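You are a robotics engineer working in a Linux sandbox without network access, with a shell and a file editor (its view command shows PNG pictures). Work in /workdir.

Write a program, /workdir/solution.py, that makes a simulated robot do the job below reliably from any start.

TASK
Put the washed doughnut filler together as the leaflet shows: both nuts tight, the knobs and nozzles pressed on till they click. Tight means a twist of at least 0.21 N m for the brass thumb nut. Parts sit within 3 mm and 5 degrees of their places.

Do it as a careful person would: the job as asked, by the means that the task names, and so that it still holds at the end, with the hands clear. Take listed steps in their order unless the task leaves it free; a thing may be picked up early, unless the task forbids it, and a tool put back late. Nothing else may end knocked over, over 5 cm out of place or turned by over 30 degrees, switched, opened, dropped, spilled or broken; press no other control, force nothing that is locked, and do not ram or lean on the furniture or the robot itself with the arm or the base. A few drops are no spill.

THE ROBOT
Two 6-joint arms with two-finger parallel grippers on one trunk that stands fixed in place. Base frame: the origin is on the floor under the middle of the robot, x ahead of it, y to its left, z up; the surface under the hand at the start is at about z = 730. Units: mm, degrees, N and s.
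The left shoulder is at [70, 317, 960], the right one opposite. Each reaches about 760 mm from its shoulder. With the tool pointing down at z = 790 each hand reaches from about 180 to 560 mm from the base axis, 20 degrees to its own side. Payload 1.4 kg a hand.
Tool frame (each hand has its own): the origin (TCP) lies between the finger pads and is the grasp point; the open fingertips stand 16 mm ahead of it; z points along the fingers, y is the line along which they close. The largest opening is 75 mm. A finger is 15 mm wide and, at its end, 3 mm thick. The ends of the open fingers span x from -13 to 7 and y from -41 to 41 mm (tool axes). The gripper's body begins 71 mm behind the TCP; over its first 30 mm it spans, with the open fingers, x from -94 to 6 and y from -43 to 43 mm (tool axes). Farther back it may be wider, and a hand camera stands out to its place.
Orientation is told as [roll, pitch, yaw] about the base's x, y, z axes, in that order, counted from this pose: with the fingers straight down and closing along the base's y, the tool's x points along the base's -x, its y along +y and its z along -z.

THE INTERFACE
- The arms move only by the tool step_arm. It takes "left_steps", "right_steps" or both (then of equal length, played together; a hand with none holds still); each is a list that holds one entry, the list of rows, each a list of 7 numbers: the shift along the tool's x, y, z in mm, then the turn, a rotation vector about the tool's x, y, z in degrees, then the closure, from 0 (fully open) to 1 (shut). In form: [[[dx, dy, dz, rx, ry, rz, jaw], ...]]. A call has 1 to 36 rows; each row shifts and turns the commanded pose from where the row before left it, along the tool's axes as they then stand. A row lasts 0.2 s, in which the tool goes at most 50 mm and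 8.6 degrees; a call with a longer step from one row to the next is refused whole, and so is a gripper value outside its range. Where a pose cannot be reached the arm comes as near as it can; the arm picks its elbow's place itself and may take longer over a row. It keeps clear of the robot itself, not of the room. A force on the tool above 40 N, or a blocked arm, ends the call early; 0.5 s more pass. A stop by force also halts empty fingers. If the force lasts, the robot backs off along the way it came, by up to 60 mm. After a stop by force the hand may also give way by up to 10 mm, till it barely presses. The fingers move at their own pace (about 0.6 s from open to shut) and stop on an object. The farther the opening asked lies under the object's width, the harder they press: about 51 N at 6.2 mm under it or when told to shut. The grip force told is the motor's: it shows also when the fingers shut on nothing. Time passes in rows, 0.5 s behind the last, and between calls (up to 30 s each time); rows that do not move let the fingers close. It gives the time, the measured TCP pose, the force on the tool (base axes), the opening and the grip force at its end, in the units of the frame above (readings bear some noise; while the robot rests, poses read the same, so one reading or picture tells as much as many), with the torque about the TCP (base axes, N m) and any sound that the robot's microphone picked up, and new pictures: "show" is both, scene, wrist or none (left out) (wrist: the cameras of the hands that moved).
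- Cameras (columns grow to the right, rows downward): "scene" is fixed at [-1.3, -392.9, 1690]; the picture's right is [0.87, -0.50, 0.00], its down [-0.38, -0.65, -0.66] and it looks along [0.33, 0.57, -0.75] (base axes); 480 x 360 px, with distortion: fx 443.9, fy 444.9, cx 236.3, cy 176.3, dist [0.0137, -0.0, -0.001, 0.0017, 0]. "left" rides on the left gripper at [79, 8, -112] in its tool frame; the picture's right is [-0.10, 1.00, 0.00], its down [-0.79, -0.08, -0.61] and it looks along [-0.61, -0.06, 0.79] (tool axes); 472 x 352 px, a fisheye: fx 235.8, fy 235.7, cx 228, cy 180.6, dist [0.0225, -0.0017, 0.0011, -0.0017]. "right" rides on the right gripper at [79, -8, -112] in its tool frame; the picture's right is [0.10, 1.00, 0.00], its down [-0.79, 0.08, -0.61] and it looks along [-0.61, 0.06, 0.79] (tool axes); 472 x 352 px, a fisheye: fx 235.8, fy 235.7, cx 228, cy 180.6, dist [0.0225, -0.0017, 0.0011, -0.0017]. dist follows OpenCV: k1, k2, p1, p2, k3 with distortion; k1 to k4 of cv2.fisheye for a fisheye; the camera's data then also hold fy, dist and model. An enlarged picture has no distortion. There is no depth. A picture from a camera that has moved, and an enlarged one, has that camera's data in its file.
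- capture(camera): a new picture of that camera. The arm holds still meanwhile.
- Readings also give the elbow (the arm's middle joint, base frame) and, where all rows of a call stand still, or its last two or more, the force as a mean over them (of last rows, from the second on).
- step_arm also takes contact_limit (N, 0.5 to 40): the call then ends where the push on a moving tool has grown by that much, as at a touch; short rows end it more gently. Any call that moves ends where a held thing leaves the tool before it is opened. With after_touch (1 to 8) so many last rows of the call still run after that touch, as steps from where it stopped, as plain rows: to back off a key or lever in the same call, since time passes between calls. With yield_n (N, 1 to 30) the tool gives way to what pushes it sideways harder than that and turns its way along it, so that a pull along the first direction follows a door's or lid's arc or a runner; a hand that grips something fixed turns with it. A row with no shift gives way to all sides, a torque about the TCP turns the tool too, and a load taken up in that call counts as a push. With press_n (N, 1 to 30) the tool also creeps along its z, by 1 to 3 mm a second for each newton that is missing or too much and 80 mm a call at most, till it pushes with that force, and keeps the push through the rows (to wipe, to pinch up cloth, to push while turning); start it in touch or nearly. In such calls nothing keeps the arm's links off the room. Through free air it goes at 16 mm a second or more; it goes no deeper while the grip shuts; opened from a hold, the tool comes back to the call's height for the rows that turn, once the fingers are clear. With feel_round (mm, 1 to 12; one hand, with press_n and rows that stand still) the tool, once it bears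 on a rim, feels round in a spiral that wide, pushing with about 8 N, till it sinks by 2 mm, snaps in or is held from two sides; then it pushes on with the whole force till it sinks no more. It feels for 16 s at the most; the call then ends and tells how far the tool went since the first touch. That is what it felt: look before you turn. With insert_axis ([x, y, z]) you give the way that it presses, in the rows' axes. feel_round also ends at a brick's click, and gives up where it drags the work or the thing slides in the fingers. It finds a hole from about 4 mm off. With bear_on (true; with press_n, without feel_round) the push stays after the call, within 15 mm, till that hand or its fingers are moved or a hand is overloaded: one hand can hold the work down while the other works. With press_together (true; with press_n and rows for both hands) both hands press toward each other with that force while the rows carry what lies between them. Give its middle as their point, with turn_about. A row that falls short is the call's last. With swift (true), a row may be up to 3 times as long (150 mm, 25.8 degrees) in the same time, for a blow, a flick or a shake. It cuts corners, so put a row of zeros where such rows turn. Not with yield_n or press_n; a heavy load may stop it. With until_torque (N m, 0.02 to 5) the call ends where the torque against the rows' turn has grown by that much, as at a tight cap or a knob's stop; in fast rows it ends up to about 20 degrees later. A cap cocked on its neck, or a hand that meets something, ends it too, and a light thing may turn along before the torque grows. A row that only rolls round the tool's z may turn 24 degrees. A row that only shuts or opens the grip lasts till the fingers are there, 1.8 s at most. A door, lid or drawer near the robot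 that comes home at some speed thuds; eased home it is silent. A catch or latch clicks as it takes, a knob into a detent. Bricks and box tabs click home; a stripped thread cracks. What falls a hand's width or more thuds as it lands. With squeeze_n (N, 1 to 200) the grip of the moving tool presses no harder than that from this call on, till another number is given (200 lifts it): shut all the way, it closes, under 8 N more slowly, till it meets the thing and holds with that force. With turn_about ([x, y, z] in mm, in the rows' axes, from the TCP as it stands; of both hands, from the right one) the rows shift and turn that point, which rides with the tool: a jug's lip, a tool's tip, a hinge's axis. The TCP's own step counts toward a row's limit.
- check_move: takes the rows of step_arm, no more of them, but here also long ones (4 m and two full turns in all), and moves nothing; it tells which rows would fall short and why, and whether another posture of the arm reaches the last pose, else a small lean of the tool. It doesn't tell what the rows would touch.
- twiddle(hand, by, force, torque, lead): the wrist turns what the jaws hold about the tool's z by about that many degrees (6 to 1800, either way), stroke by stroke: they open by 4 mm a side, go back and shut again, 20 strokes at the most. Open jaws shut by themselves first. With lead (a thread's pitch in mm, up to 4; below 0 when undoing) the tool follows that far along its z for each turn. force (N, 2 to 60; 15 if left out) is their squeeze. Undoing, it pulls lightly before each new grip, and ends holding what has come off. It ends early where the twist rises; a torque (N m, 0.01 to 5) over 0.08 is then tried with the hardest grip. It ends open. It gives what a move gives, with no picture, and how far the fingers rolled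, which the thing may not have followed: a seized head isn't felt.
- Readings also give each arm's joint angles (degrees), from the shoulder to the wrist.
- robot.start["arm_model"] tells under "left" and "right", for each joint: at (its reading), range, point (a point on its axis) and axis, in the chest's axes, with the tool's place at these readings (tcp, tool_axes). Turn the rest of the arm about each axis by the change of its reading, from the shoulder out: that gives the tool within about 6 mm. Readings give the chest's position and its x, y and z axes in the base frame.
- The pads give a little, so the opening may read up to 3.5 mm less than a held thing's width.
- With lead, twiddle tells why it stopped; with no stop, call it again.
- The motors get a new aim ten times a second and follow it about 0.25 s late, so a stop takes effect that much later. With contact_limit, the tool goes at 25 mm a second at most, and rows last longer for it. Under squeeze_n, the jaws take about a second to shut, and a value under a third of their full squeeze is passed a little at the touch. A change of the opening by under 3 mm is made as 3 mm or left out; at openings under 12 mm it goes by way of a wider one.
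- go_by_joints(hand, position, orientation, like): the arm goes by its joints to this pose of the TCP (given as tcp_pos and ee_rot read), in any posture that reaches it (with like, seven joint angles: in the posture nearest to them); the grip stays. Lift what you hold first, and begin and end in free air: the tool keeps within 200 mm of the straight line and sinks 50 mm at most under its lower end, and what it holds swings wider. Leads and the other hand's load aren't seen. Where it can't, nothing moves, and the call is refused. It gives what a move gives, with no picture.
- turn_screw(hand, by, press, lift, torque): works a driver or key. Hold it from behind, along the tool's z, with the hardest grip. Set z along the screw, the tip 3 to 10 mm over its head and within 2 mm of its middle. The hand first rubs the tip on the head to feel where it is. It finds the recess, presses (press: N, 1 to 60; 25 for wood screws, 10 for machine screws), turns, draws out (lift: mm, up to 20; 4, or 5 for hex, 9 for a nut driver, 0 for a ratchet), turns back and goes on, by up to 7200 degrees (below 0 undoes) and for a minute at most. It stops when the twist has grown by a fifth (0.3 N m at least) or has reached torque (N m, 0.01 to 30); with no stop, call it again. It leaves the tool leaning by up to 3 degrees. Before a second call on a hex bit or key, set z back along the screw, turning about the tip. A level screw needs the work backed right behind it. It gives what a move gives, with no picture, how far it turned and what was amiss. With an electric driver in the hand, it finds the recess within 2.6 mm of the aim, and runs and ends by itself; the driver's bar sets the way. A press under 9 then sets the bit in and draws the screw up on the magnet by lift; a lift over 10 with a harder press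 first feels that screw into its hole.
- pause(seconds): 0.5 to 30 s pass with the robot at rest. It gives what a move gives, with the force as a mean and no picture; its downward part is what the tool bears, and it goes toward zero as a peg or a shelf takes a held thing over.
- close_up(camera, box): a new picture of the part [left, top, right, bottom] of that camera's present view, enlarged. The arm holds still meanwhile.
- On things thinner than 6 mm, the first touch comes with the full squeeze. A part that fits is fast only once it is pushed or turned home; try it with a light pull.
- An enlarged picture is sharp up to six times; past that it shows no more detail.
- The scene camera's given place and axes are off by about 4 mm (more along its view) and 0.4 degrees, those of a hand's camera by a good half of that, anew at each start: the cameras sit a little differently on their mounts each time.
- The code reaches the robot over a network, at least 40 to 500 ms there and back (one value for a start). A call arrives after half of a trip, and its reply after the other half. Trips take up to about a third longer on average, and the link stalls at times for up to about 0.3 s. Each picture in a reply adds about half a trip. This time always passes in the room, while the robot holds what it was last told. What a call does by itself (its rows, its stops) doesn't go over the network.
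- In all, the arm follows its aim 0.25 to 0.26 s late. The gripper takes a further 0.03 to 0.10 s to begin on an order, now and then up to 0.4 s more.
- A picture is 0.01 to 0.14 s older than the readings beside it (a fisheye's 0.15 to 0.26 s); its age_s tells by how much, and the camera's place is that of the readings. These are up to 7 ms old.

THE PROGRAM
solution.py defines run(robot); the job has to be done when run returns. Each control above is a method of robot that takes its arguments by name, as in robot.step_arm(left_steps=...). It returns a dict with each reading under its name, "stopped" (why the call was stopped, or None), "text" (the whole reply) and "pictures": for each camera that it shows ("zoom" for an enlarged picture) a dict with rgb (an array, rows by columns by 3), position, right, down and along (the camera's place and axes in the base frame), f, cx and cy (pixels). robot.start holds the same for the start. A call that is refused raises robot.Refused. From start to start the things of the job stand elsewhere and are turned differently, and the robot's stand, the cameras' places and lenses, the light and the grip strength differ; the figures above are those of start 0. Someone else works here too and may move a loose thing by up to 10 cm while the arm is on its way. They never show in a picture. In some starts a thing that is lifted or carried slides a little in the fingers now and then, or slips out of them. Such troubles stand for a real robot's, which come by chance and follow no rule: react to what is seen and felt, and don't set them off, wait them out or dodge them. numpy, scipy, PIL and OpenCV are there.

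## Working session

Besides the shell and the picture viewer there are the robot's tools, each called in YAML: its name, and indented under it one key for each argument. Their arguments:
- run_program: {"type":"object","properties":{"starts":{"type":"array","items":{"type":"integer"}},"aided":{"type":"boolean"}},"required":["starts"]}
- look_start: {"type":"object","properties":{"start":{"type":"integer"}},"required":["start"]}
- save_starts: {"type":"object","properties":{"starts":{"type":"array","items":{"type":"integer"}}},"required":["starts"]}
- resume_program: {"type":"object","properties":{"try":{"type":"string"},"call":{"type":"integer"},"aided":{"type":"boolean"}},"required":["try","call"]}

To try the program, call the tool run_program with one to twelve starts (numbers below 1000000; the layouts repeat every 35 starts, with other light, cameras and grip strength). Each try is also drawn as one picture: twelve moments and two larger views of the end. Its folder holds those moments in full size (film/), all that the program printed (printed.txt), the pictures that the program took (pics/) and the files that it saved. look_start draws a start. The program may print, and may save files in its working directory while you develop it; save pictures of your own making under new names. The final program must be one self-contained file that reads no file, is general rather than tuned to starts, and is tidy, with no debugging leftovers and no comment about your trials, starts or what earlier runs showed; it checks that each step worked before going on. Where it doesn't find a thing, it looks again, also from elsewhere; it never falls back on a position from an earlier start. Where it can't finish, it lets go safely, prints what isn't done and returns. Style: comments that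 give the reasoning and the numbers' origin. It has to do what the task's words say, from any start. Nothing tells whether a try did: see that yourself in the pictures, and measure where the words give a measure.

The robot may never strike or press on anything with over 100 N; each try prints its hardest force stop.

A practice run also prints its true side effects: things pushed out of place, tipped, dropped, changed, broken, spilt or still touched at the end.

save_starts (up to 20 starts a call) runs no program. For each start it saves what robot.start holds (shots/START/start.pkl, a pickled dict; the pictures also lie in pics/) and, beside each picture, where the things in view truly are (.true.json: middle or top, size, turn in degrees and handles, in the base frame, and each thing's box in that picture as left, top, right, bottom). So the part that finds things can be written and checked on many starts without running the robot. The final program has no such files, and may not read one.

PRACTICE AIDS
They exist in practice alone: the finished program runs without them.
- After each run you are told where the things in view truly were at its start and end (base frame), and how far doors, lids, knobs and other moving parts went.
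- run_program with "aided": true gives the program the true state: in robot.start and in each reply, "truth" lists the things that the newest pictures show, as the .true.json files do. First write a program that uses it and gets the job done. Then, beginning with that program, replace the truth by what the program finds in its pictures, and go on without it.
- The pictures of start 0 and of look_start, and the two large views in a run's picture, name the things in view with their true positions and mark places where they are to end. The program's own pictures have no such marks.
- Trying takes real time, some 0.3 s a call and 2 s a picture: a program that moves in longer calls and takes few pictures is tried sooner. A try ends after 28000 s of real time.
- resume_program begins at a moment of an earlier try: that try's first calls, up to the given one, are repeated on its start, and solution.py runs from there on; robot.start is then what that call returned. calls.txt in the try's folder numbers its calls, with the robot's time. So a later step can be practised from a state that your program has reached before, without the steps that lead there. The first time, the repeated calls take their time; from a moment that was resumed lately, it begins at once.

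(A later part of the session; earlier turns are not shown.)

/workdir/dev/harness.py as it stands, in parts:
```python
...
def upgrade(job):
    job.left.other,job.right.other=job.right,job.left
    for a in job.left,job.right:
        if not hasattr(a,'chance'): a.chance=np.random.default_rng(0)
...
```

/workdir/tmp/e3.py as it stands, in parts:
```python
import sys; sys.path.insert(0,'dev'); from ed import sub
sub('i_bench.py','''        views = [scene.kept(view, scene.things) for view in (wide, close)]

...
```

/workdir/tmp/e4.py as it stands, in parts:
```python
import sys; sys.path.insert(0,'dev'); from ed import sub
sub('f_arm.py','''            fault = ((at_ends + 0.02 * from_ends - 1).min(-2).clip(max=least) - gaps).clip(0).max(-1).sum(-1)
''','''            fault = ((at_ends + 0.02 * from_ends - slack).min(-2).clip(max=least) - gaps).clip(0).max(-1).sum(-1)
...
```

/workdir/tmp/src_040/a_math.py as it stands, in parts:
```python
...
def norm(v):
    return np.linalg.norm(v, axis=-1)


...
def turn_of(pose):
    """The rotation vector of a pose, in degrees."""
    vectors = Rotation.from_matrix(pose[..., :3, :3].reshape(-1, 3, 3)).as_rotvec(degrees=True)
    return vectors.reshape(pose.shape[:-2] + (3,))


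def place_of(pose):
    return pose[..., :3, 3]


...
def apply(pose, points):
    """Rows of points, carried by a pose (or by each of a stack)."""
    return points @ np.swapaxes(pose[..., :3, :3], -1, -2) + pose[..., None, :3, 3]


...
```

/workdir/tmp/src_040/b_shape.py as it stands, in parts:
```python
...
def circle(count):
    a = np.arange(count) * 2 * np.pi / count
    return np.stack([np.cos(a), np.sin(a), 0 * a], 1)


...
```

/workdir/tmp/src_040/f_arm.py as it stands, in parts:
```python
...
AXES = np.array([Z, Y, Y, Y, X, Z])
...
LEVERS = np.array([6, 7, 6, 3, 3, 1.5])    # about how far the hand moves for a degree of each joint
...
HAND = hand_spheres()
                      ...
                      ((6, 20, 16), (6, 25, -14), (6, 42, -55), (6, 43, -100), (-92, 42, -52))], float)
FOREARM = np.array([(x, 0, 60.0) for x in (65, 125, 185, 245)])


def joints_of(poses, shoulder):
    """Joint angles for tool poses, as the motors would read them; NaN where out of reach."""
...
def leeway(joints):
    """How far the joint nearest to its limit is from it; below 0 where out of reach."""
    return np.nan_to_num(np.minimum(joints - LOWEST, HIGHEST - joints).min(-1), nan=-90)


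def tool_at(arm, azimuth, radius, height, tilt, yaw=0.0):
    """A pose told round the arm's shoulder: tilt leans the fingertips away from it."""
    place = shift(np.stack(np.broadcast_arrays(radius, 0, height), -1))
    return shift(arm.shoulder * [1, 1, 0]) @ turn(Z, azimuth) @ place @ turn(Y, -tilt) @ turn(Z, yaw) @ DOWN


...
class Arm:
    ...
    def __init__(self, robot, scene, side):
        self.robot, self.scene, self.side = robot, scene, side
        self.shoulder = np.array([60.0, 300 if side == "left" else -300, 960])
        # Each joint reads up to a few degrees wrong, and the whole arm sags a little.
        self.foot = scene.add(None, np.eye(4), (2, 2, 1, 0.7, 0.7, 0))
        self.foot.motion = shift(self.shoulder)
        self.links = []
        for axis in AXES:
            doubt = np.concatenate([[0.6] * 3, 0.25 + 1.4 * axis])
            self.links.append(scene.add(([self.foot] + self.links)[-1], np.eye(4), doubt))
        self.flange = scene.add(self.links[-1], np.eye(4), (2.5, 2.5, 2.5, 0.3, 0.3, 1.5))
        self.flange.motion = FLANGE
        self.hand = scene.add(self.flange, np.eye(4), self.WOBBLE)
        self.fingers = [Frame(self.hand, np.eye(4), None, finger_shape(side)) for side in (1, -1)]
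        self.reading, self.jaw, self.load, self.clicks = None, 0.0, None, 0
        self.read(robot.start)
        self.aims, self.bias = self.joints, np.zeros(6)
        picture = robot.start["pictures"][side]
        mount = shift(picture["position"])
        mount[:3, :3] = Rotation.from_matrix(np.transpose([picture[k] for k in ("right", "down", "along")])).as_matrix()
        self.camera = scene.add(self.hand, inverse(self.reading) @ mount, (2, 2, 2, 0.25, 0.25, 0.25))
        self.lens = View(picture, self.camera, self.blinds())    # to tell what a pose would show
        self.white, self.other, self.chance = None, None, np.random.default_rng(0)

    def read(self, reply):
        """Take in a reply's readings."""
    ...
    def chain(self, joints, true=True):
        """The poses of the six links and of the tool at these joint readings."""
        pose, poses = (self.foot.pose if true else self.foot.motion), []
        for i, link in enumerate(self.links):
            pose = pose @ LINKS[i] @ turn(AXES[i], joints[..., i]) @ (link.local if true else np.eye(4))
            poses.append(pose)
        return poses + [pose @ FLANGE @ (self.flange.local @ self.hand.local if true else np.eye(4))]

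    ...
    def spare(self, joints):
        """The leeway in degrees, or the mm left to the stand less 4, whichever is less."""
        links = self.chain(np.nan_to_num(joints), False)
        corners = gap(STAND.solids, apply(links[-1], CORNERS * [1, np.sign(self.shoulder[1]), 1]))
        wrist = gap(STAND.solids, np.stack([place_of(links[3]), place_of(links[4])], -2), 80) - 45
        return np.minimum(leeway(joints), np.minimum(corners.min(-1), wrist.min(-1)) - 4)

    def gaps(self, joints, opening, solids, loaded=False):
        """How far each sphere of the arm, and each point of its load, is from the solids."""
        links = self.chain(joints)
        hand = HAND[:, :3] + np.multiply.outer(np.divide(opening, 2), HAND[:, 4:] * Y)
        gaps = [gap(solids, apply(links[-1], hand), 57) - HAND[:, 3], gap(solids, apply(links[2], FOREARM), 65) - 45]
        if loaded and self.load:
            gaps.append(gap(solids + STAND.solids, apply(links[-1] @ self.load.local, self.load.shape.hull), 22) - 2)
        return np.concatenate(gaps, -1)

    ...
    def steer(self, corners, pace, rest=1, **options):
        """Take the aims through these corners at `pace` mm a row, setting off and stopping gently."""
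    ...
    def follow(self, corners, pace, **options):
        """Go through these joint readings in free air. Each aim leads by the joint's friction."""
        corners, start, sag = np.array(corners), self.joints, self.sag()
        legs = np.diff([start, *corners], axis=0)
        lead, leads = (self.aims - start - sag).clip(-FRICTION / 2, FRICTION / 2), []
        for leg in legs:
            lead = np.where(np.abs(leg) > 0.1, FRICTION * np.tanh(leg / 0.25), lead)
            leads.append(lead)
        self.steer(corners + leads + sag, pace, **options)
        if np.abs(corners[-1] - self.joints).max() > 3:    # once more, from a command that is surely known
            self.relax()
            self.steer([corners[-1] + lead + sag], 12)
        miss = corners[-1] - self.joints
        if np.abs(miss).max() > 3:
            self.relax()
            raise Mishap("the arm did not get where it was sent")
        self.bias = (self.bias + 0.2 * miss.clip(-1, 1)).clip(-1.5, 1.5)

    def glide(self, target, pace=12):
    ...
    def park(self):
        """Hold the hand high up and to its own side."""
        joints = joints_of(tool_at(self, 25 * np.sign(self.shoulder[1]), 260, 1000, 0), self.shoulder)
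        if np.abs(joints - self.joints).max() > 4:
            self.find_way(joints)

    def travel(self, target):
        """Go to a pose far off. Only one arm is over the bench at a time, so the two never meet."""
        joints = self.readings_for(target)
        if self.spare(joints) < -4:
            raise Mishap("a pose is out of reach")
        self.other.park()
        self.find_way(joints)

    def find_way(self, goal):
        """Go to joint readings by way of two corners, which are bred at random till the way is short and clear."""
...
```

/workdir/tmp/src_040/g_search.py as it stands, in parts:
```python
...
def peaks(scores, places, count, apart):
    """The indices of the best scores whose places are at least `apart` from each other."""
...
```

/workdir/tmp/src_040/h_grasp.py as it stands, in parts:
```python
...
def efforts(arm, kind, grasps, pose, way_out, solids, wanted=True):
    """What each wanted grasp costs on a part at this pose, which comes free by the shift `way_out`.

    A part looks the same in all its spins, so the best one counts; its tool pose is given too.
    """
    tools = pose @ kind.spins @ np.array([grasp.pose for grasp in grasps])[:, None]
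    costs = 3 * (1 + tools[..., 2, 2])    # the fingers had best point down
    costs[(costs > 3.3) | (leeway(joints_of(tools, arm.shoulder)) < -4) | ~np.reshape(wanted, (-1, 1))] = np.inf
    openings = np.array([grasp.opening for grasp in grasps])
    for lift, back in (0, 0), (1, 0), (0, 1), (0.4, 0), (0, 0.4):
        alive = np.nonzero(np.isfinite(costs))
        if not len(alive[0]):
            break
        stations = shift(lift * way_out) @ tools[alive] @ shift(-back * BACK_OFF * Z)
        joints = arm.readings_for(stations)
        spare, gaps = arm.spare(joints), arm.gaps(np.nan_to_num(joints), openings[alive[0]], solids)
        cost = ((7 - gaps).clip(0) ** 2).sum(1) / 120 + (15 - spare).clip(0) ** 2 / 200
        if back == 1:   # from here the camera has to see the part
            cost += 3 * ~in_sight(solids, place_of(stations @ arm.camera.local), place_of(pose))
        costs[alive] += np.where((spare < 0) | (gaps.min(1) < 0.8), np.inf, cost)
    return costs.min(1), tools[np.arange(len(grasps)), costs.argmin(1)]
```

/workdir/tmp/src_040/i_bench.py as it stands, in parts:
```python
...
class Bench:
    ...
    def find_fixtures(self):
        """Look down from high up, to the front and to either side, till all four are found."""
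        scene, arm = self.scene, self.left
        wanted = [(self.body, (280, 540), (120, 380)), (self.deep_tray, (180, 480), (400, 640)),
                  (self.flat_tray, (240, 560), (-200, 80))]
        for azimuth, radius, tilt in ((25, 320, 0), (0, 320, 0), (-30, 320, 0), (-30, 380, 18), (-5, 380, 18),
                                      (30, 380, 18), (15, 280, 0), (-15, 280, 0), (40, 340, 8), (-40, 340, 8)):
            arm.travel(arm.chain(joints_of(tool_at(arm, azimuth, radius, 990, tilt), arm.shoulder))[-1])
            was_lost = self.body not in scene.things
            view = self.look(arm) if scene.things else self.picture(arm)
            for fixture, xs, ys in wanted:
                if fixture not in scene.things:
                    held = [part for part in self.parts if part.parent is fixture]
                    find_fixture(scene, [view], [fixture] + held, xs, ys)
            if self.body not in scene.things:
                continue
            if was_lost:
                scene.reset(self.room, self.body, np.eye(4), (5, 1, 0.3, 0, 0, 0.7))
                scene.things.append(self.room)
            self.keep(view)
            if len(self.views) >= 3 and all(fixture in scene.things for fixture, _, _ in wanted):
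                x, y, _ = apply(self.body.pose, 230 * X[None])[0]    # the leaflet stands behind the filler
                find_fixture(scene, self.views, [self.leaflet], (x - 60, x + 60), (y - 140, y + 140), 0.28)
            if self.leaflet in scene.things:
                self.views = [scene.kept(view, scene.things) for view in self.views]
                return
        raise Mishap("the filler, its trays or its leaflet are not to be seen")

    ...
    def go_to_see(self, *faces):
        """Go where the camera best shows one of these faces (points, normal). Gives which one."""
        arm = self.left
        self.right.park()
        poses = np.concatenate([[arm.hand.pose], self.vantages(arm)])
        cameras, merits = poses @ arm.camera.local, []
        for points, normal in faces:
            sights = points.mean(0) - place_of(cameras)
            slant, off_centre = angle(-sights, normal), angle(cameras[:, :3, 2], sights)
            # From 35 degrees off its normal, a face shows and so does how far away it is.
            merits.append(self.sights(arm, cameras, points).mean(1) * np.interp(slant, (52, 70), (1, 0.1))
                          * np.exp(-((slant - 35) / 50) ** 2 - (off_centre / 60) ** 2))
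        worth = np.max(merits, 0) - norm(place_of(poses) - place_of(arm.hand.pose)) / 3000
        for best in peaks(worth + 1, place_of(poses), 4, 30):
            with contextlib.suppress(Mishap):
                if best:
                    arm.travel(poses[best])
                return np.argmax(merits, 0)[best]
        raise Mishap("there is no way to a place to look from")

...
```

```bash
cd /workdir; cat > tmp/e5.py <<'EOF'
import sys; sys.path.insert(0,'dev'); from ed import sub
sub('f_arm.py','''FOREARM = np.array([(x, 0, 60.0) for x in (65, 125, 185, 245)])
''','''# Spheres that cover the forearm, and the motor that stands out ahead of the wrist.
FOREARM = np.array([(x, 0, 60.0, 45) for x in (65, 125, 185, 245)])
WRIST = np.array([(45, 0, -30, 26), (55, 0, -74, 34), *[(82, 20 * y, 20 * z - 74, 15) for y, z, _ in circle(6)]])
''')
sub('f_arm.py','''        gaps = [gap(solids, apply(links[-1], hand), 57) - HAND[:, 3], gap(solids, apply(links[2], FOREARM), 65) - 45]
''','''        gaps = [gap(solids, apply(links[-1], hand), 57) - HAND[:, 3]]
        gaps += [gap(solids, apply(link, spheres[:, :3]), 65) - spheres[:, 3]
                 for link, spheres in ((links[2], FOREARM), (links[3], WRIST))]
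''')
sub('f_arm.py','''        return np.minimum(leeway(joints), np.minimum(corners.min(-1), wrist.min(-1)) - 4)
''','''        # A joint's stop goes by its true angle, the robot's own limit by its reading.
        offsets = (turn_of(np.array([link.local for link in self.links])) * AXES).sum(1)
        return np.min([leeway(joints), leeway(joints + offsets), corners.min(-1) - 4, wrist.min(-1) - 4], 0)
''')
sub('i_bench.py','''            arm.travel(arm.chain(joints_of(tool_at(arm, azimuth, radius, 990, tilt), arm.shoulder))[-1])
''','''            arm.find_way(joints_of(tool_at(arm, azimuth, radius, 990, tilt), arm.shoulder))
''')
sub('i_bench.py','''        for azimuth, radius, tilt in ((25, 320, 0), (0, 320, 0), (-30, 320, 0), (-30, 380, 18), (-5, 380, 18),
                                      (30, 380, 18), (15, 280, 0), (-15, 280, 0), (40, 340, 8), (-40, 340, 8)):
''','''        self.right.park()
        for azimuth, radius, tilt in ((25, 325, 3), (0, 325, 3), (-30, 325, 3), (-30, 380, 18), (-5, 380, 18),
                                      (30, 380, 18), (15, 285, 3), (-15, 285, 3), (40, 340, 8), (-40, 340, 8)):
''')
sub('f_arm.py','260, 1000, 0), self.shoulder)','260, 1000, 4), self.shoulder)')
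# snags
sub('f_arm.py','''        self.white, self.other, self.chance = None, None, np.random.default_rng(0)
''','''        self.white, self.other, self.chance = None, None, np.random.default_rng(0)
        self.snags = np.zeros((0, 6))    # joint readings that the arm has failed to get to
''')
sub('f_arm.py','''        self.steer(corners + leads + sag, pace, **options)
        if np.abs(corners[-1] - self.joints).max() > 3:    # once more, from a command that is surely known
''','''        self.snags = np.vstack([self.snags, corners[-1]])    # till it has got there
        self.steer(corners + leads + sag, pace, **options)
        if np.abs(corners[-1] - self.joints).max() > 3:    # once more, from a command that is surely known
''')
sub('f_arm.py','''        self.bias = (self.bias + 0.2 * miss.clip(-1, 1)).clip(-1.5, 1.5)
''','''        self.bias, self.snags = (self.bias + 0.2 * miss.clip(-1, 1)).clip(-1.5, 1.5), self.snags[:-1]
''')
sub('h_grasp.py','''        if back == 1:   # from here''','''        cost += 4 * np.exp(-(norm((np.nan_to_num(joints)[:, None] - arm.snags) * LEVERS) / 60) ** 2).sum(1)
        if back == 1:   # from here''')
EOF
python tmp/e5.py; sed -i 's/^    job.left.other,job.right.other=job.right,job.left/&\n    for a in job.left,job.right: a.snags=getattr(a,"snags",np.zeros((0,6)))/' dev/harness.py
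W=150 ./lg 40 41 640 690 | grep -v -e tap -e slide;  W=150 ./lg 40 15 570 590; W=150 ./lg 40 74 665 690
```

```text
649 refit piston(423,217,861|z 0,0,1.00) [0.42 0.45 0.45 0.38 0.38]
649 placed [-1.06 -0.38 1.49] 0.12
649 STEP 17 put on a bar
649 plan left True 8.20 bar(495,-108,759|z 0,-0.01,1.00) (-0,-21,4|z 0,0.64,-0.77) (424,272,902|z 0,0,1.00)
652 refit bar(495,-107,759|z 0,-0.01,1.00) [0.06 0.04 0.04 0.03 0.06]
652 MISHAP the bar is not where it was
652 scan 70 3 0 0
661 inspect bar [0.73] (495,-106,761|z 0.01,-0.02,1.00)
661 plan left False 10.01 bar(495,-106,761|z 0.01,-0.02,1.00) (-0,-21,4|z 0,0.64,-0.77) (424,273,902|z 0,0,1.00)
665 refit bar(492,-107,760|z 0.01,-0.06,1.00) [0.47 0.50 0.42 0.36 0.46]
665 pick bar(492,-107,760|z 0.01,-0.06,1.00) (471,-112,765|z 0.62,0.18,-0.76) [-2.7 -1.53 -0.69 2.55 0.08 -0.33] 4.88
669 MISHAP a pose is out of reach
669 plan left False 14.64 bar(492,-107,760|z 0.01,-0.06,1.00) (-0,5,2|z 0,0.77,-0.64) (424,273,902|z 0,0,1.00)
673 refit bar(494,-106,760|z 0.01,-0.05,1.00) [0.30 0.31 0.28 0.29 0.28]
673 pick bar(494,-106,760|z 0.01,-0.05,1.00) (500,-105,763|z 0.74,0.19,-0.64) [ 2.03 1.48 0.01 -0.62 -0.1 0.14] 5.89
676 gripped 25.50 26
680 refit bar(426,276,943|z 0,-0.02,1.00) [0.11 0.18 0.20 0.16 0.17]
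682 refit bar(426,272,936|z 0,0,1.00) [0.12 0.13 0.16 0.09 0.20]
682 inhand [ 0.71 -0.09 -0.23 0.08 0.13 -0.01] 3.02
573 refit piston(412,211,859|z -0.01,-0.01,1.00) [0.45 0.40 0.46 0.45 0.44]
573 placed [-0.92 -0.3 -0.51] 0.58
573 STEP 17 put on a bar
573 plan left False 3.93 bar(401,-151,759|z 0,0,1.00) (-0,-6,5|z 0,0.50,-0.87) (414,267,902|z 0,0,1.00)
576 refit bar(401,-151,759|z 0,0,1.00) [0]
576 MISHAP the bar is not where it was
576 scan 45 3 0 0
585 inspect bar [0.34] (402,-152,763|z 0,-0.03,1.00)
585 plan left False 5.97 bar(402,-152,763|z 0,-0.03,1.00) (-0,-6,5|z 0,0.50,-0.87) (414,267,902|z 0,0,1.00)
589 refit bar(399,-150,760|z -0.01,-0.02,1.00) [0.33 0.58 0.53 0.48 0.50]
589 pick bar(399,-150,760|z -0.01,-0.02,1.00) (393,-150,766|z 0.50,0.01,-0.86) [-2.35 1.77 -2.32 -0.41 -0.39 -0.06] 8.82
665 slide 2 [ 0.38 -1.76 3.66] 0.18 [0.60 0.50 2.60]
666 slide 6 [-0.2 -1.43 1.55] 0.18 [0.20 0.50 6.90]
671 refit bar(394,218,902|z -0.01,0,1.00) [0.16 0.16 0.17 0.13 0.15]
671 MISHAP the bar is not where it was
671 scan 77 5 0.01 0
684 inspect bar [0.50] (394,218,901|z -0.02,-0.03,1.00)
684 plan left False -13.29 bar(394,218,901|z -0.02,-0.03,1.00) (-0,-5,6|z 0,0.34,-0.94) (393,218,902|z 0,0,1.00)
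688 refit bar(394,218,901|z -0.04,-0.01,1.00) [0.25 0.24 0.25 0.25 0.24]
688 pick bar(394,218,901|z -0.04,-0.01,1.00) (394,224,908|z 0.04,-0.34,-0.94) [-0.21 -0.09 0.1 -1.31 -1.12 -0.88] 5.58
```

```bash
cd /workdir; python - <<'EOF'
import cv2,numpy as np
fs=['040_start15/ov/0575','040_start15/ov/0576r','040_start41/ov/0651','040_start41/ov/0652r','040_start42/ov/0175','040_start42/ov/0176r','040_start74/ov/0670','040_start74/ov/0671r']
ims=[cv2.resize(cv2.imread('runs/%s.jpg'%f),(400,320),interpolation=cv2.INTER_AREA) for f in fs]
cv2.imwrite('tmp/s.png',np.vstack([np.hstack(ims[:4]),np.hstack(ims[4:])]))
EOF
for x in "73 220 232" "73 340 350" "40 240 252" "44 188 198" "74 196 204" "74 918 927"; do W=150 ./lg 40 $x | grep -e plan -e refit -e MISHAP | tail -4; ./lg 40 ${x%% *} $(echo $x | cut -d' ' -f3) 2000 | grep inspect | head -1; echo; done
```

```text
226 refit barrel(480,326,827|z 0,0,1.00) [0.51 0.50 0.46 0.50 0.45]
226 plan left False 1.47 barrel(550,681,759|z 0,0,1.00) (-7,0,20|z 0.64,0,-0.77) (479,217,826|z 0,0,1.00)
229 refit barrel(550,681,759|z 0,0,1.00) [0]
229 MISHAP the barrel is not where it was
238 inspect barrel [0.44 0.45 0.10 0.07] (550,681,759|z 0,0,1.00)

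344 refit nut(481,374,879|z 0,-0.01,1.00) [0.57 0.57 0.57 0.54 0.55]
344 plan right True 9.91 nut(539,126,743|z 0.11,-0.99,0) (8,0,10|z -0.77,0,-0.64) (349,123,743|z 0,-1.00,0)
347 refit nut(539,126,743|z 0.11,-0.99,0) [0]
347 MISHAP the nut is not where it was
360 inspect nut [0.15 0.06 0.15 0.07 0.33 0.39 0.05 0.39 0.10 0.07 0.11 0.34] (538,125,743|z 0.08,-1.00,0)

246 refit nut(415,373,878|z 0,0,1.00) [0.42 0.44 0.42 0.44 0.40]
246 plan left False 2.57 nut(534,130,737|z 0.01,-0.01,1.00) (-7,0,11|z 0.57,0,-0.82) (414,170,880|z 0,0,1.00)
249 refit nut(534,130,737|z 0.01,-0.01,1.00) [0]
249 MISHAP the nut is not where it was
262 inspect nut [0.38 0.38 0.38 0.38 0.13 0.21] (533,130,737|z 0,-0.01,1.00)

192 refit barrel(418,325,827|z -0.01,0,1.00) [0.50 0.50 0.50 0.47 0.46]
192 plan left False 0.92 barrel(606,446,759|z 0,-0.01,1.00) (-6,0,21|z 0.50,0,-0.87) (417,215,826|z 0,0,1.00)
196 refit barrel(602,438,760|z 0,0,1.00) [0.01 0.03 0.10 0.11 0.06]
196 MISHAP the barrel is not where it was
205 inspect barrel [0.48 0.42 0.02 0.02] (614,390,759|z 0,0,1.00)

198 refit barrel(271,341,761|z 0,0.02,-1.00) [0.39 0.39 0.35 0.26 0.28]
198 plan left False 1.90 barrel(271,341,761|z 0,-0.02,1.00) (-3,0,24|z 0,0,-1.00) (394,273,826|z 0,0,1.00)
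202 refit barrel(271,341,761|z 0,-0.02,1.00) [0 0.01 0.01 0.01 0.02]
202 MISHAP the barrel is not where it was
211 inspect barrel [0.43 0.43 0.37 0.37] (223,281,760|z 0.01,0.01,1.00)

925 refit nozzle(317,273,779|z -1.00,-0.01,-0.01) [0.08 0.08 0.07 0.06 0.07]
925 MISHAP the nozzle is not where it was
938 inspect nozzle [0.56 0.56 0 0] (301,271,739|z -0.98,0.07,-0.16)
```

View /workdir/tmp/s.png

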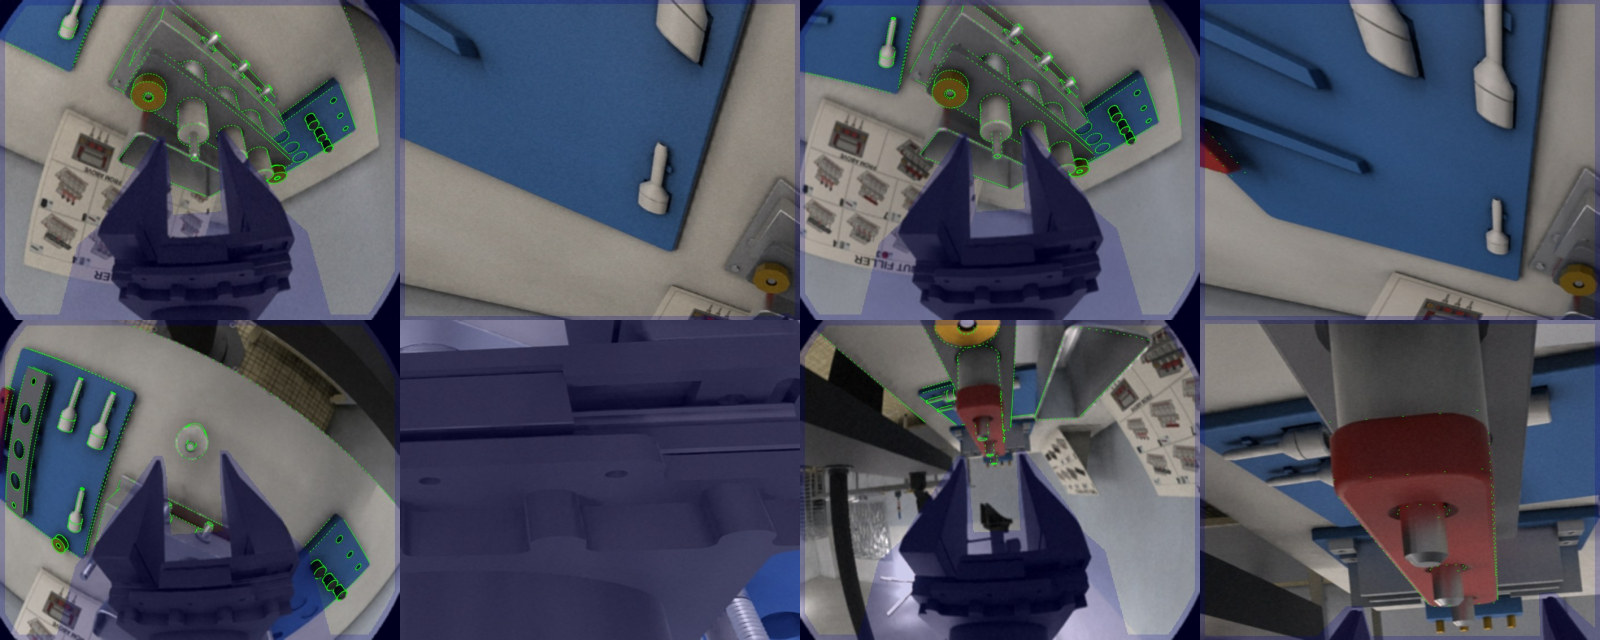

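```bash
cd /workdir; cat > tmp/e6.py <<'EOF'
import sys; sys.path.insert(0,'dev'); from ed import sub
sub('i_bench.py','''        worth = np.max(merits, 0) - norm(place_of(poses) - place_of(arm.hand.pose)) / 3000
        for best in peaks(worth + 1, place_of(poses), 4, 30):''','''        worth = np.max(merits, 0) / (1 + norm(place_of(poses) - place_of(arm.hand.pose)) / 1500)
        for best in peaks(worth, place_of(poses), 4, 30):''')
EOF
python tmp/e6.py; W=150 ./lg 40 74 880 950; echo; W=150 ./lg 40 53 815 860; cat /tmp/bash_jobs.1000/1123b257a9ad/stdout
```

```text
883 refit nozzle(414,16,769|z -0.99,-0.13,0.05) [0.52 0.51 0.49 0.37 0.57]
885 refit nozzle(414,16,757|z -0.99,-0.14,0) [0.63 0.63 0.51 0.44 0.53]
885 inhand [ 0.06 0.31 -2.15 0.02 2.89 0.27] 2.32
895 refit nozzle(420,14,751|z -0.99,-0.14,-0.01) [0 0.41 0.42 0.42 0.40]
895 plan left False 4.17 nozzle(420,14,751|z -0.99,-0.14,-0.01) (11,0,33|z -0.98,0,-0.22) (322,273,780|z -1.00,0.01,0)
899 refit nozzle(422,14,751|z -0.99,-0.14,-0.01) [0.37 0.41 0.42 0.41 0.12]
899 pick nozzle(422,14,751|z -0.99,-0.14,-0.01) (388,9,762|z 0.22,0.03,-0.97) [ 1.27 0.06 0. 0.01 -0.05 0.01] 0.90
906 gripped 6.60 7.80
911 refit nozzle(289,270,779|z -1.00,0.01,-0.01) [0.02 0.13 0.07 0.13 0.03]
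912 refit nozzle(289,270,779|z -1.00,0.01,-0.01) [0.04 0.13 0.12 0.10 0.11]
914 refit nozzle(299,273,779|z -1.00,0,-0.06) [0.32 0.37 0.39 0.35 0.38]
914 inhand [ 0.76 0. 1.13 0. -3.66 0. ] -1.85
918 tap [0. 0. 0.] [ 0.13 -1.27 19.04] [ 0.66 0.67 10.33] [-2.10 -0.30 -0.30]
919 slide 2 [1.02 1.33 8.58] 0.83 [-7.20 -0.50 4.50]
920 slide 6 [1.03 0.93 7.25] 0.59 [-10.50 1.20 4.30]
925 refit nozzle(317,273,779|z -1.00,-0.01,-0.01) [0.08 0.08 0.07 0.06 0.07]
925 MISHAP the nozzle is not where it was
925 scan 81 5 0 0
938 inspect nozzle [0.56 0.56 0 0] (301,271,739|z -0.98,0.07,-0.16)
938 plan left False 10.91 nozzle(278,0,751|z -0.99,-0.14,0.01) (-11,0,3|z 1.00,0,0) (322,273,780|z -1.00,0.01,0)
943 refit nozzle(278,1,751|z -0.99,-0.13,0.02) [0.44 0.46 0.43 0.45 0.18]
943 pick nozzle(278,1,751|z -0.99,-0.13,0.02) (275,-2,762|z -0.05,0.26,-0.97) [-0.68 0.47 0.19 -0.01 0.09 -0.31] 1.38
949 gripped 6.80 7.80

815 call step_arm heard: snap F=[-0, 0, -0.5] T=[0.05, 0.07, 0.05] w=0.0
815 thrust 13 1 (323,329,786|z 0.17,0.01,-0.99)
819 refit nozzle(362,334,780|z -1.00,0,0) [0.48 0.44 0.47 0.32 0.36]
819 placed [0.69 0.13 0.7 ] 0.20
819 STEP 23 put on a nozzle
819 plan left False 3.33 nozzle(330,59,751|z -0.98,-0.22,0.01) (11,0,30|z -0.98,0,-0.22) (363,223,780|z -1.00,0,0)
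823 refit nozzle(330,60,750|z -0.98,-0.21,0.02) [0.49 0.49 0.15 0.49 0.16]
823 pick nozzle(330,60,750|z -0.98,-0.21,0.02) (301,53,762|z 0.20,0.04,-0.98) [-0.28 0.56 0.07 -0.03 0.18 -0.17] 3.95
828 gripped 15.60 7.80
831 MISHAP the fingers missed the nozzle
831 plan left False 4.62 nozzle(330,60,750|z -0.98,-0.21,0.02) (11,0,33|z -0.98,0,-0.22) (363,223,780|z -1.00,0,0)
835 refit nozzle(331,61,751|z -0.98,-0.21,0.02) [0.47 0.50 0.49 0.21 0.19]
835 pick nozzle(331,61,751|z -0.98,-0.21,0.02) (298,54,762|z 0.19,0.04,-0.98) [ 0.84 1.94 0.23 -0.03 0.13 -0.38] 4.21
840 gripped 6.60 7.80
842 call step_arm {} STOP stopped in row 8 (left hand): the held thing left the tool; the commanded pose is now the measured one F=[2, -1, -0.1] T=[0.
843 MISHAP the nozzle slipped out of the fingers
843 scan 89 4 0 0
854 inspect nozzle [0.56 0.04] (330,163,766|z 0.01,0.01,1.00)
854 plan left True 10.53 nozzle(330,163,766|z 0.01,0.01,1.00) (9,0,33|z -0.87,0,-0.50) (462,88,750|z -0.98,-0.22,0)
858 refit nozzle(329,160,766|z 0.01,0,1.00) [0.34 0.45 0.41 0.24 0.15]
858 pick nozzle(329,160,766|z 0.01,0,1.00) (325,152,799|z 0.43,0.75,-0.51) [-1.04 -2.91 -0.01 0.18 -0.16 -0.06] 2.77
039_start18 end TypeError("object of type 'numpy.int64' has no len()")
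039_start45 end Mishap('there is no clear way')
```

```bash
cd /workdir; ls; ls src; wc -l src/*; ls /tmp/bash_jobs.1000/1123b257a9ad; cat /tmp/bash_jobs.1000/1123b257a9ad/rc; ls tmp/ends | wc -l; ps aux | grep python | head
```

```text
dev
lg
pics
runs
shots
solution.py
src
src_old1
start0
tmp
tools.py
a_math.py
b_shape.py
c_parts.py
d_view.py
e_scene.py
f_arm.py
g_search.py
h_grasp.py
i_bench.py
j_hands.py
k_job.py
    91 src/a_math.py
   149 src/b_shape.py
   179 src/c_parts.py
   134 src/d_view.py
   173 src/e_scene.py
   342 src/f_arm.py
   217 src/g_search.py
    62 src/h_grasp.py
   261 src/i_bench.py
   228 src/j_hands.py
   362 src/k_job.py
  2198 total
pid
stderr
stdout
waiter
113
agent     9734  0.0  0.0   3528  2372 ?        S    15:11   0:00 xargs -P2 -n1 timeout 200 python tmp/t23.py
agent     9817  0.0  0.0   7696  3176 ?        S    15:22   0:00 timeout 200 python tmp/t23.py 040_start44
agent     9954  0.0  0.0   7696  3212 ?        S    15:22   0:00 timeout 200 python tmp/t23.py 040_start48
agent    10004  0.0  0.0   4320  2592 ?        S    15:23   0:00 grep pythoncat: /tmp/bash_jobs.1000/1123b257a9ad/rc: No such file or directory
```

```bash
cd /workdir; cat src/i_bench.py
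```

```text
# ---------------------------------------------------------------------------------------------
# Looking round the bench
# ---------------------------------------------------------------------------------------------
class Bench:
    """What is known of the bench, and the ways of finding out more."""

    def __init__(self, robot):
        self.scene = scene = Scene()
        self.left, self.right = (Arm(robot, scene, side) for side in ("left", "right"))
        self.left.other, self.right.other, self.body = self.right, self.left, scene.anchor
        self.deep_tray, self.flat_tray, self.leaflet, self.room = (
            scene.add(None, np.eye(4), [0] * 6, shape) for shape in (DEEP_TRAY, FLAT_TRAY, LEAFLET, ROOM))
        self.parts = [self.new_part(kind) for kind in [BALL] * 3 + [NUT] * 2 + [BARREL] * 3]
        self.trays = (self.deep_tray, DEEP_TRAY_HOLDS), (self.flat_tray, FLAT_TRAY_HOLDS)
        for tray, holds in self.trays:
            self.parts += [self.new_part(kind, tray, local) for kind, local in holds]
        self.views, self.chance = [], np.random.default_rng(0)

    def new_part(self, kind, parent=None, local=np.eye(4)):
        part = self.scene.add(parent, local, SEATED, kind.shape)
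        part.kind, part.lie = kind, LEVEL
        return part

    def picture(self, arm, points=None):
        """A view from the arm's camera: the whole of it, or enlarged round these points."""
        if points is None:
            picture = arm.robot.capture(camera=arm.side)["pictures"][arm.side]
        else:
            arm.lens.pose = arm.camera.pose
            pixels = arm.lens.project(points)
            half = np.clip(np.ptp(pixels, axis=0).max() / 2 + 15, 50, 150)
            middle = np.clip((pixels.min(0) + pixels.max(0)) / 2, half + 1, [471 - half, 351 - half])
            box = [int(v) for v in (*(middle - half), *(middle + half))]
            picture = arm.robot.close_up(camera=arm.side, box=box)["pictures"]["zoom"]
        if arm.white is None:   # the first picture, over the bench, shows how the camera sits on the hand
            view = View(picture, arm.camera, arm.blinds(True))
            self.scene.fit(arm.fingers, [view], 8, 10, self.scene.first_guess(arm.fingers, view))
            arm.white = view.white
        return View(picture, arm.camera, arm.blinds(), arm.white)

    def look(self, arm, points=None, without=()):
        """Take a picture and correct the scene by it. Gives the view."""
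        scene, view = self.scene, self.picture(arm, points)
        things = [thing for thing in scene.things if thing is not self.leaflet and thing not in without]
        before = scene.save()
        guess = scene.first_guess([thing for thing in things if thing is not arm.load], view) if points is None else None
        matched, expected = sum(scene.fit(things, [view], 6, 4 if points is None else 7, guess).values())
        note("look", arm, view, things, matched, expected)
        if matched < 0.25 * expected:   # a true match finds half of the edges or more
            scene.restore(before)
            view.pose = arm.camera.pose
        return view

    def keep(self, view):
        """Keep a view for searching."""
        self.views.append(self.scene.kept(view, self.scene.things))

    def find_fixtures(self):
        """Look down from high up, to the front and to either side, till all four are found."""
        scene, arm = self.scene, self.left
        wanted = [(self.body, (280, 540), (120, 380)), (self.deep_tray, (180, 480), (400, 640)),
                  (self.flat_tray, (240, 560), (-200, 80))]
        self.right.park()
        for azimuth, radius, tilt in ((25, 325, 3), (0, 325, 3), (-30, 325, 3), (-30, 380, 18), (-5, 380, 18),
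                                      (30, 380, 18), (15, 285, 3), (-15, 285, 3), (40, 340, 8), (-40, 340, 8)):
            arm.find_way(joints_of(tool_at(arm, azimuth, radius, 990, tilt), arm.shoulder))
            was_lost = self.body not in scene.things
            view = self.look(arm) if scene.things else self.picture(arm)
            for fixture, xs, ys in wanted:
                if fixture not in scene.things:
                    held = [part for part in self.parts if part.parent is fixture]
                    find_fixture(scene, [view], [fixture] + held, xs, ys)
            if self.body not in scene.things:
                continue
            if was_lost:
                scene.reset(self.room, self.body, np.eye(4), (5, 1, 0.3, 0, 0, 0.7))
                scene.things.append(self.room)
            self.keep(view)
            if len(self.views) >= 3 and all(fixture in scene.things for fixture, _, _ in wanted):
                x, y, _ = apply(self.body.pose, 230 * X[None])[0]    # the leaflet stands behind the filler
                find_fixture(scene, self.views, [self.leaflet], (x - 60, x + 60), (y - 140, y + 140), 0.28)
            if self.leaflet in scene.things:
                self.views = [scene.kept(view, scene.things) for view in self.views]
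                return
        raise Mishap("the filler, its trays or its leaflet are not to be seen")

    def vantages(self, arm):
        """Tool poses to look from, well clear of what is known and above anything that is not."""
        poses = tool_at(arm, *lattice(range(-60, 81, 14), range(230, 600, 70), (880, 930, 980),
                                      (-12, 8, 28), (-85, 0, 85)).T)
        joints = arm.readings_for(poses)
        clear = arm.gaps(np.nan_to_num(joints), 75, self.scene.solids([arm.load]), True).min(1) > 19
        # With the elbow bent more the arm nears the trunk, and stretched more it is less exact.
        return poses[clear & (arm.spare(joints) > 5) & (joints[:, 2] < 58) & (joints[:, 2] > -48)]

    def sights(self, arm, cameras, points):
        """How well each camera pose shows each point: 1 from 250 mm, less from farther off."""
        solids = self.scene.solids([part for part in self.parts if part.kind is BALL])
        merit = np.zeros((len(cameras), len(points)))
        for row, arm.lens.pose in zip(merit, cameras):
            row[:] = arm.lens.shows(points) * (250 / norm(points - arm.lens.eye).clip(250)) ** 2
            row[row > 0] *= in_sight(solids, points[row > 0], arm.lens.eye)
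        return merit

    def places(self, step, middle=None, radius=np.inf):
        """A lattice of places on the bench, as far as the arms reach."""
        places = apply(self.body.pose, lattice(np.arange(-220, 290, step), np.arange(-440, 520, step), [0]))
        return places if middle is None else places[norm((places - middle)[:, :2]) < radius]

    def scan(self, places, most):
        """Take the views that add most to what the kept ones show of these places."""
        arm, solids = self.left, self.scene.solids()
        points = np.column_stack([places[:, :2], floor_at(solids, places) + 12])
        points = points[gap(solids, points, 12) > 8]
        poses = self.vantages(arm)
        poses = self.chance.permutation(poses)[:300]
        merits = self.sights(arm, poses @ arm.camera.local, points).clip(max=0.6)
        need = 1.2 - self.sights(arm, np.reshape([view.pose for view in self.views], (-1, 4, 4)), points).clip(max=0.6).sum(0)
        chosen = []
        while len(chosen) < most:
            gains = (merits * need.clip(0) ** 2).sum(1)
            gains[chosen] = 0
            if gains.max() < 0.5:
                break
            chosen.append(np.argmax(gains))
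            need -= merits[chosen[-1]]
        note("scan", len(points), len(chosen), (need > 0.6).mean(), (need > 1.1).mean())
        joints = list(arm.readings_for(poses[chosen])) if chosen else []
        while joints:
            closest = joints.pop(np.argmin(norm((joints - arm.joints) * [2, 2, 2, 1, 1, 0.7])))
            with contextlib.suppress(Mishap):    # the other views will do
                arm.travel(arm.chain(closest)[-1])
                self.keep(self.look(arm))

    def go_to_see(self, *faces):
        """Go where the camera best shows one of these faces (points, normal). Gives which one."""
        arm = self.left
        self.right.park()
        poses = np.concatenate([[arm.hand.pose], self.vantages(arm)])
        cameras, merits = poses @ arm.camera.local, []
        for points, normal in faces:
            sights = points.mean(0) - place_of(cameras)
            slant, off_centre = angle(-sights, normal), angle(cameras[:, :3, 2], sights)
            # From 35 degrees off its normal, a face shows and so does how far away it is.
            merits.append(self.sights(arm, cameras, points).mean(1) * np.interp(slant, (52, 70), (1, 0.1))
                          * np.exp(-((slant - 35) / 50) ** 2 - (off_centre / 60) ** 2))
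        worth = np.max(merits, 0) / (1 + norm(place_of(poses) - place_of(arm.hand.pose)) / 1500)
        for best in peaks(worth, place_of(poses), 4, 30):
            with contextlib.suppress(Mishap):
                if best:
                    arm.travel(poses[best])
                return np.argmax(merits, 0)[best]
        raise Mishap("there is no way to a place to look from")

    def confirm(self, arm, part, doubt):
        """Look at a part from where the hand is, and fit it anew. If it is not there, it is lost."""
        scene, hull = self.scene, part.shape.hull
        views = [self.look(arm, without=[part]), self.look(arm, apply(part.pose, hull + 8 * unit(hull)), [part])]
        scene.set_down(part, part.pose, doubt)
        if doubt is SUNK:
            shifts = lattice(*[np.arange(-2, 2.1)] * 2, np.arange(-4, 6.1)) @ part.local[:3, :3].T
        else:
            shifts = lattice(*[np.linspace(-1, 1, 41) * (2 if doubt is SEATED else 16)] * 2, [0])
        if refit(scene, part, doubt, views, shifts) < PLAIN:
            scene.lose(part)
            raise Mishap(f"the {part.kind.name} is not where it was")
        return views[-1]

    def look_over(self, part, doubt):
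        """Confirm a part from above. At a grazing angle, a shift along the line of sight does not show."""
        self.go_to_see((apply(part.pose, part.shape.skin), Z))
        self.confirm(self.left, part, doubt)

    def tell_ends(self, barrel, doubt):
        """Confirm a barrel, and which way round it is: only its foot has the small hole."""
        ends = [barrel.pose @ flip @ shift(30 * Z) for flip in (np.eye(4), turn(X, 180))]
        seen = self.go_to_see(*[(apply(end, 8 * circle(5) + Z), end[:3, 2]) for end in ends])
        view = self.confirm(self.left, barrel, doubt)
        end = barrel.pose @ turn(X, 180 * seen) @ shift(30 * Z)
        lines = view.lines(apply(end, 5.5 * circle(30)), np.cross(Z, circle(30)) @ end[:3, :3].T)
        hole = view.edges_near(lines, np.full(30, 0.9 * view.focal[0] / norm(view.eye - place_of(end))))[1].mean()
        note("ends", seen, hole)
        if (hole > 0.18) != seen:    # a third of its rim or more is found where there is one
            barrel.local = barrel.local @ turn(X, 180)

    def best_fit(self, part, guesses, close):
        """How a part lies, as (likeness, pose, doubt), by an enlarged view and by guesses (pose, doubt)."""
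        scene, views, results = self.scene, self.views[-12:], []

        def best_with(guesses):
            for pose, doubt in guesses:
                settle(scene, part, pose, doubt, views)
                score = settle(scene, part, part.pose, doubt, [close], 6)
                results.append((score * (0.85 if doubt in (ASKEW, LEANING) else 1), part.pose, doubt))
            return max(results, key=lambda result: result[0])

        score, pose, doubt = best_with(guesses)
        if 0.3 * PLAIN < score < 1.6 * PLAIN and part.kind is not BALL:    # it may lie otherwise than guessed
            found = find_part(scene, part, [views[-1], close], self.places(3, place_of(guesses[0][0]), 24), 2)
            score, pose, doubt = best_with(item[1:] for item in found)
        if 0.6 * PLAIN < score < 1.6 * PLAIN and part.kind is not BALL:
            found = find_near(scene, part, views + [close], pose, LEANING, self.chance)
            score, pose, doubt = best_with(item[1:] for item in found)
        if score > 0.6 * PLAIN and part.kind in (NUT, KNOB):    # or the other way round, with its rim where it is
            score, pose, doubt = best_with((pose @ shift(z * Z) @ turn(X, 180), doubt) for z in (0, 5))
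        note("inspect", part, [r[0] for r in results], pose, close)
        return score, pose, doubt

    def inspect(self, part, guesses):
        """Go close, and keep the guess (pose, doubt) that an enlarged view bears out, if any."""
        scene, arm, middle = self.scene, self.left, place_of(guesses[0][0])
        self.go_to_see((middle + 0.5 * part.kind.size.min() * np.array([X, -X, Y, -Y, Z]), Z))
        wide = self.look(arm)
        close = self.picture(arm, middle + 0.6 * part.kind.size.max() * np.vstack([np.eye(3), -np.eye(3)]))
        self.views.append(scene.kept(wide, scene.things))
        score, pose, doubt = self.best_fit(part, guesses, scene.kept(close, scene.things))
        if score > PLAIN:
            scene.set_down(part, pose, doubt)
            scene.things.append(part)
            part.lie = doubt
            if part.kind is BARREL:
                self.tell_ends(part, doubt)

    def holders(self, kind):
        """The poses of the trays' empty holders for such a part."""
        poses = [tray.pose @ local for tray, holds in self.trays for held, local in holds if held is kind]
        return [pose for pose in poses if gap(self.scene.solids(), place_of(pose)) > 0]

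    def search(self, parts, places, holes):
        """Search the kept views for these parts, all of one kind, and inspect what turns up."""
        scene = self.scene
        found = find_part(scene, parts[0], self.views, places, 20)
        for pose in holes:
            found.append((settle(scene, parts[0], pose, SUNK, self.views), parts[0].pose, SUNK))
            if found[-1][0] < 2 * PLAIN:
                found += find_near(scene, parts[0], self.views, pose, ASKEW, self.chance)
        found.sort(key=lambda item: -item[0])
        for _ in range(len(parts) + 3):
            if not parts or not found or found[0][0] < 0.08:
                break
            near = [norm(place_of(pose) - place_of(found[0][1])) < 0.8 * parts[0].kind.size.min() for _, pose, _ in found]
            with contextlib.suppress(Mishap):
                self.inspect(parts[0], [item[1:] for item, is_near in zip(found, near) if is_near][:4])
            if parts[0] in scene.things:
                self.views = [scene.kept(view, parts[:1]) for view in self.views]
                parts.pop(0)
            found = [item for item, is_near in zip(found, near) if not is_near]

    def lost(self, kind):
        return [part for part in self.parts if part.kind is kind and part not in self.scene.things]

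    def find_parts(self, kinds, middle=None, radius=np.inf, holes=()):
        """Look for the parts of these kinds whose place is not known, also in the given holes."""
        self.scan(self.places(25, middle, radius), 12)
        for view in self.views:
            view.pose = view.camera.pose
        for kind in kinds:
            if self.lost(kind):
                self.search(self.lost(kind), self.places(4, middle, radius), [*holes, *self.holders(kind)])
```

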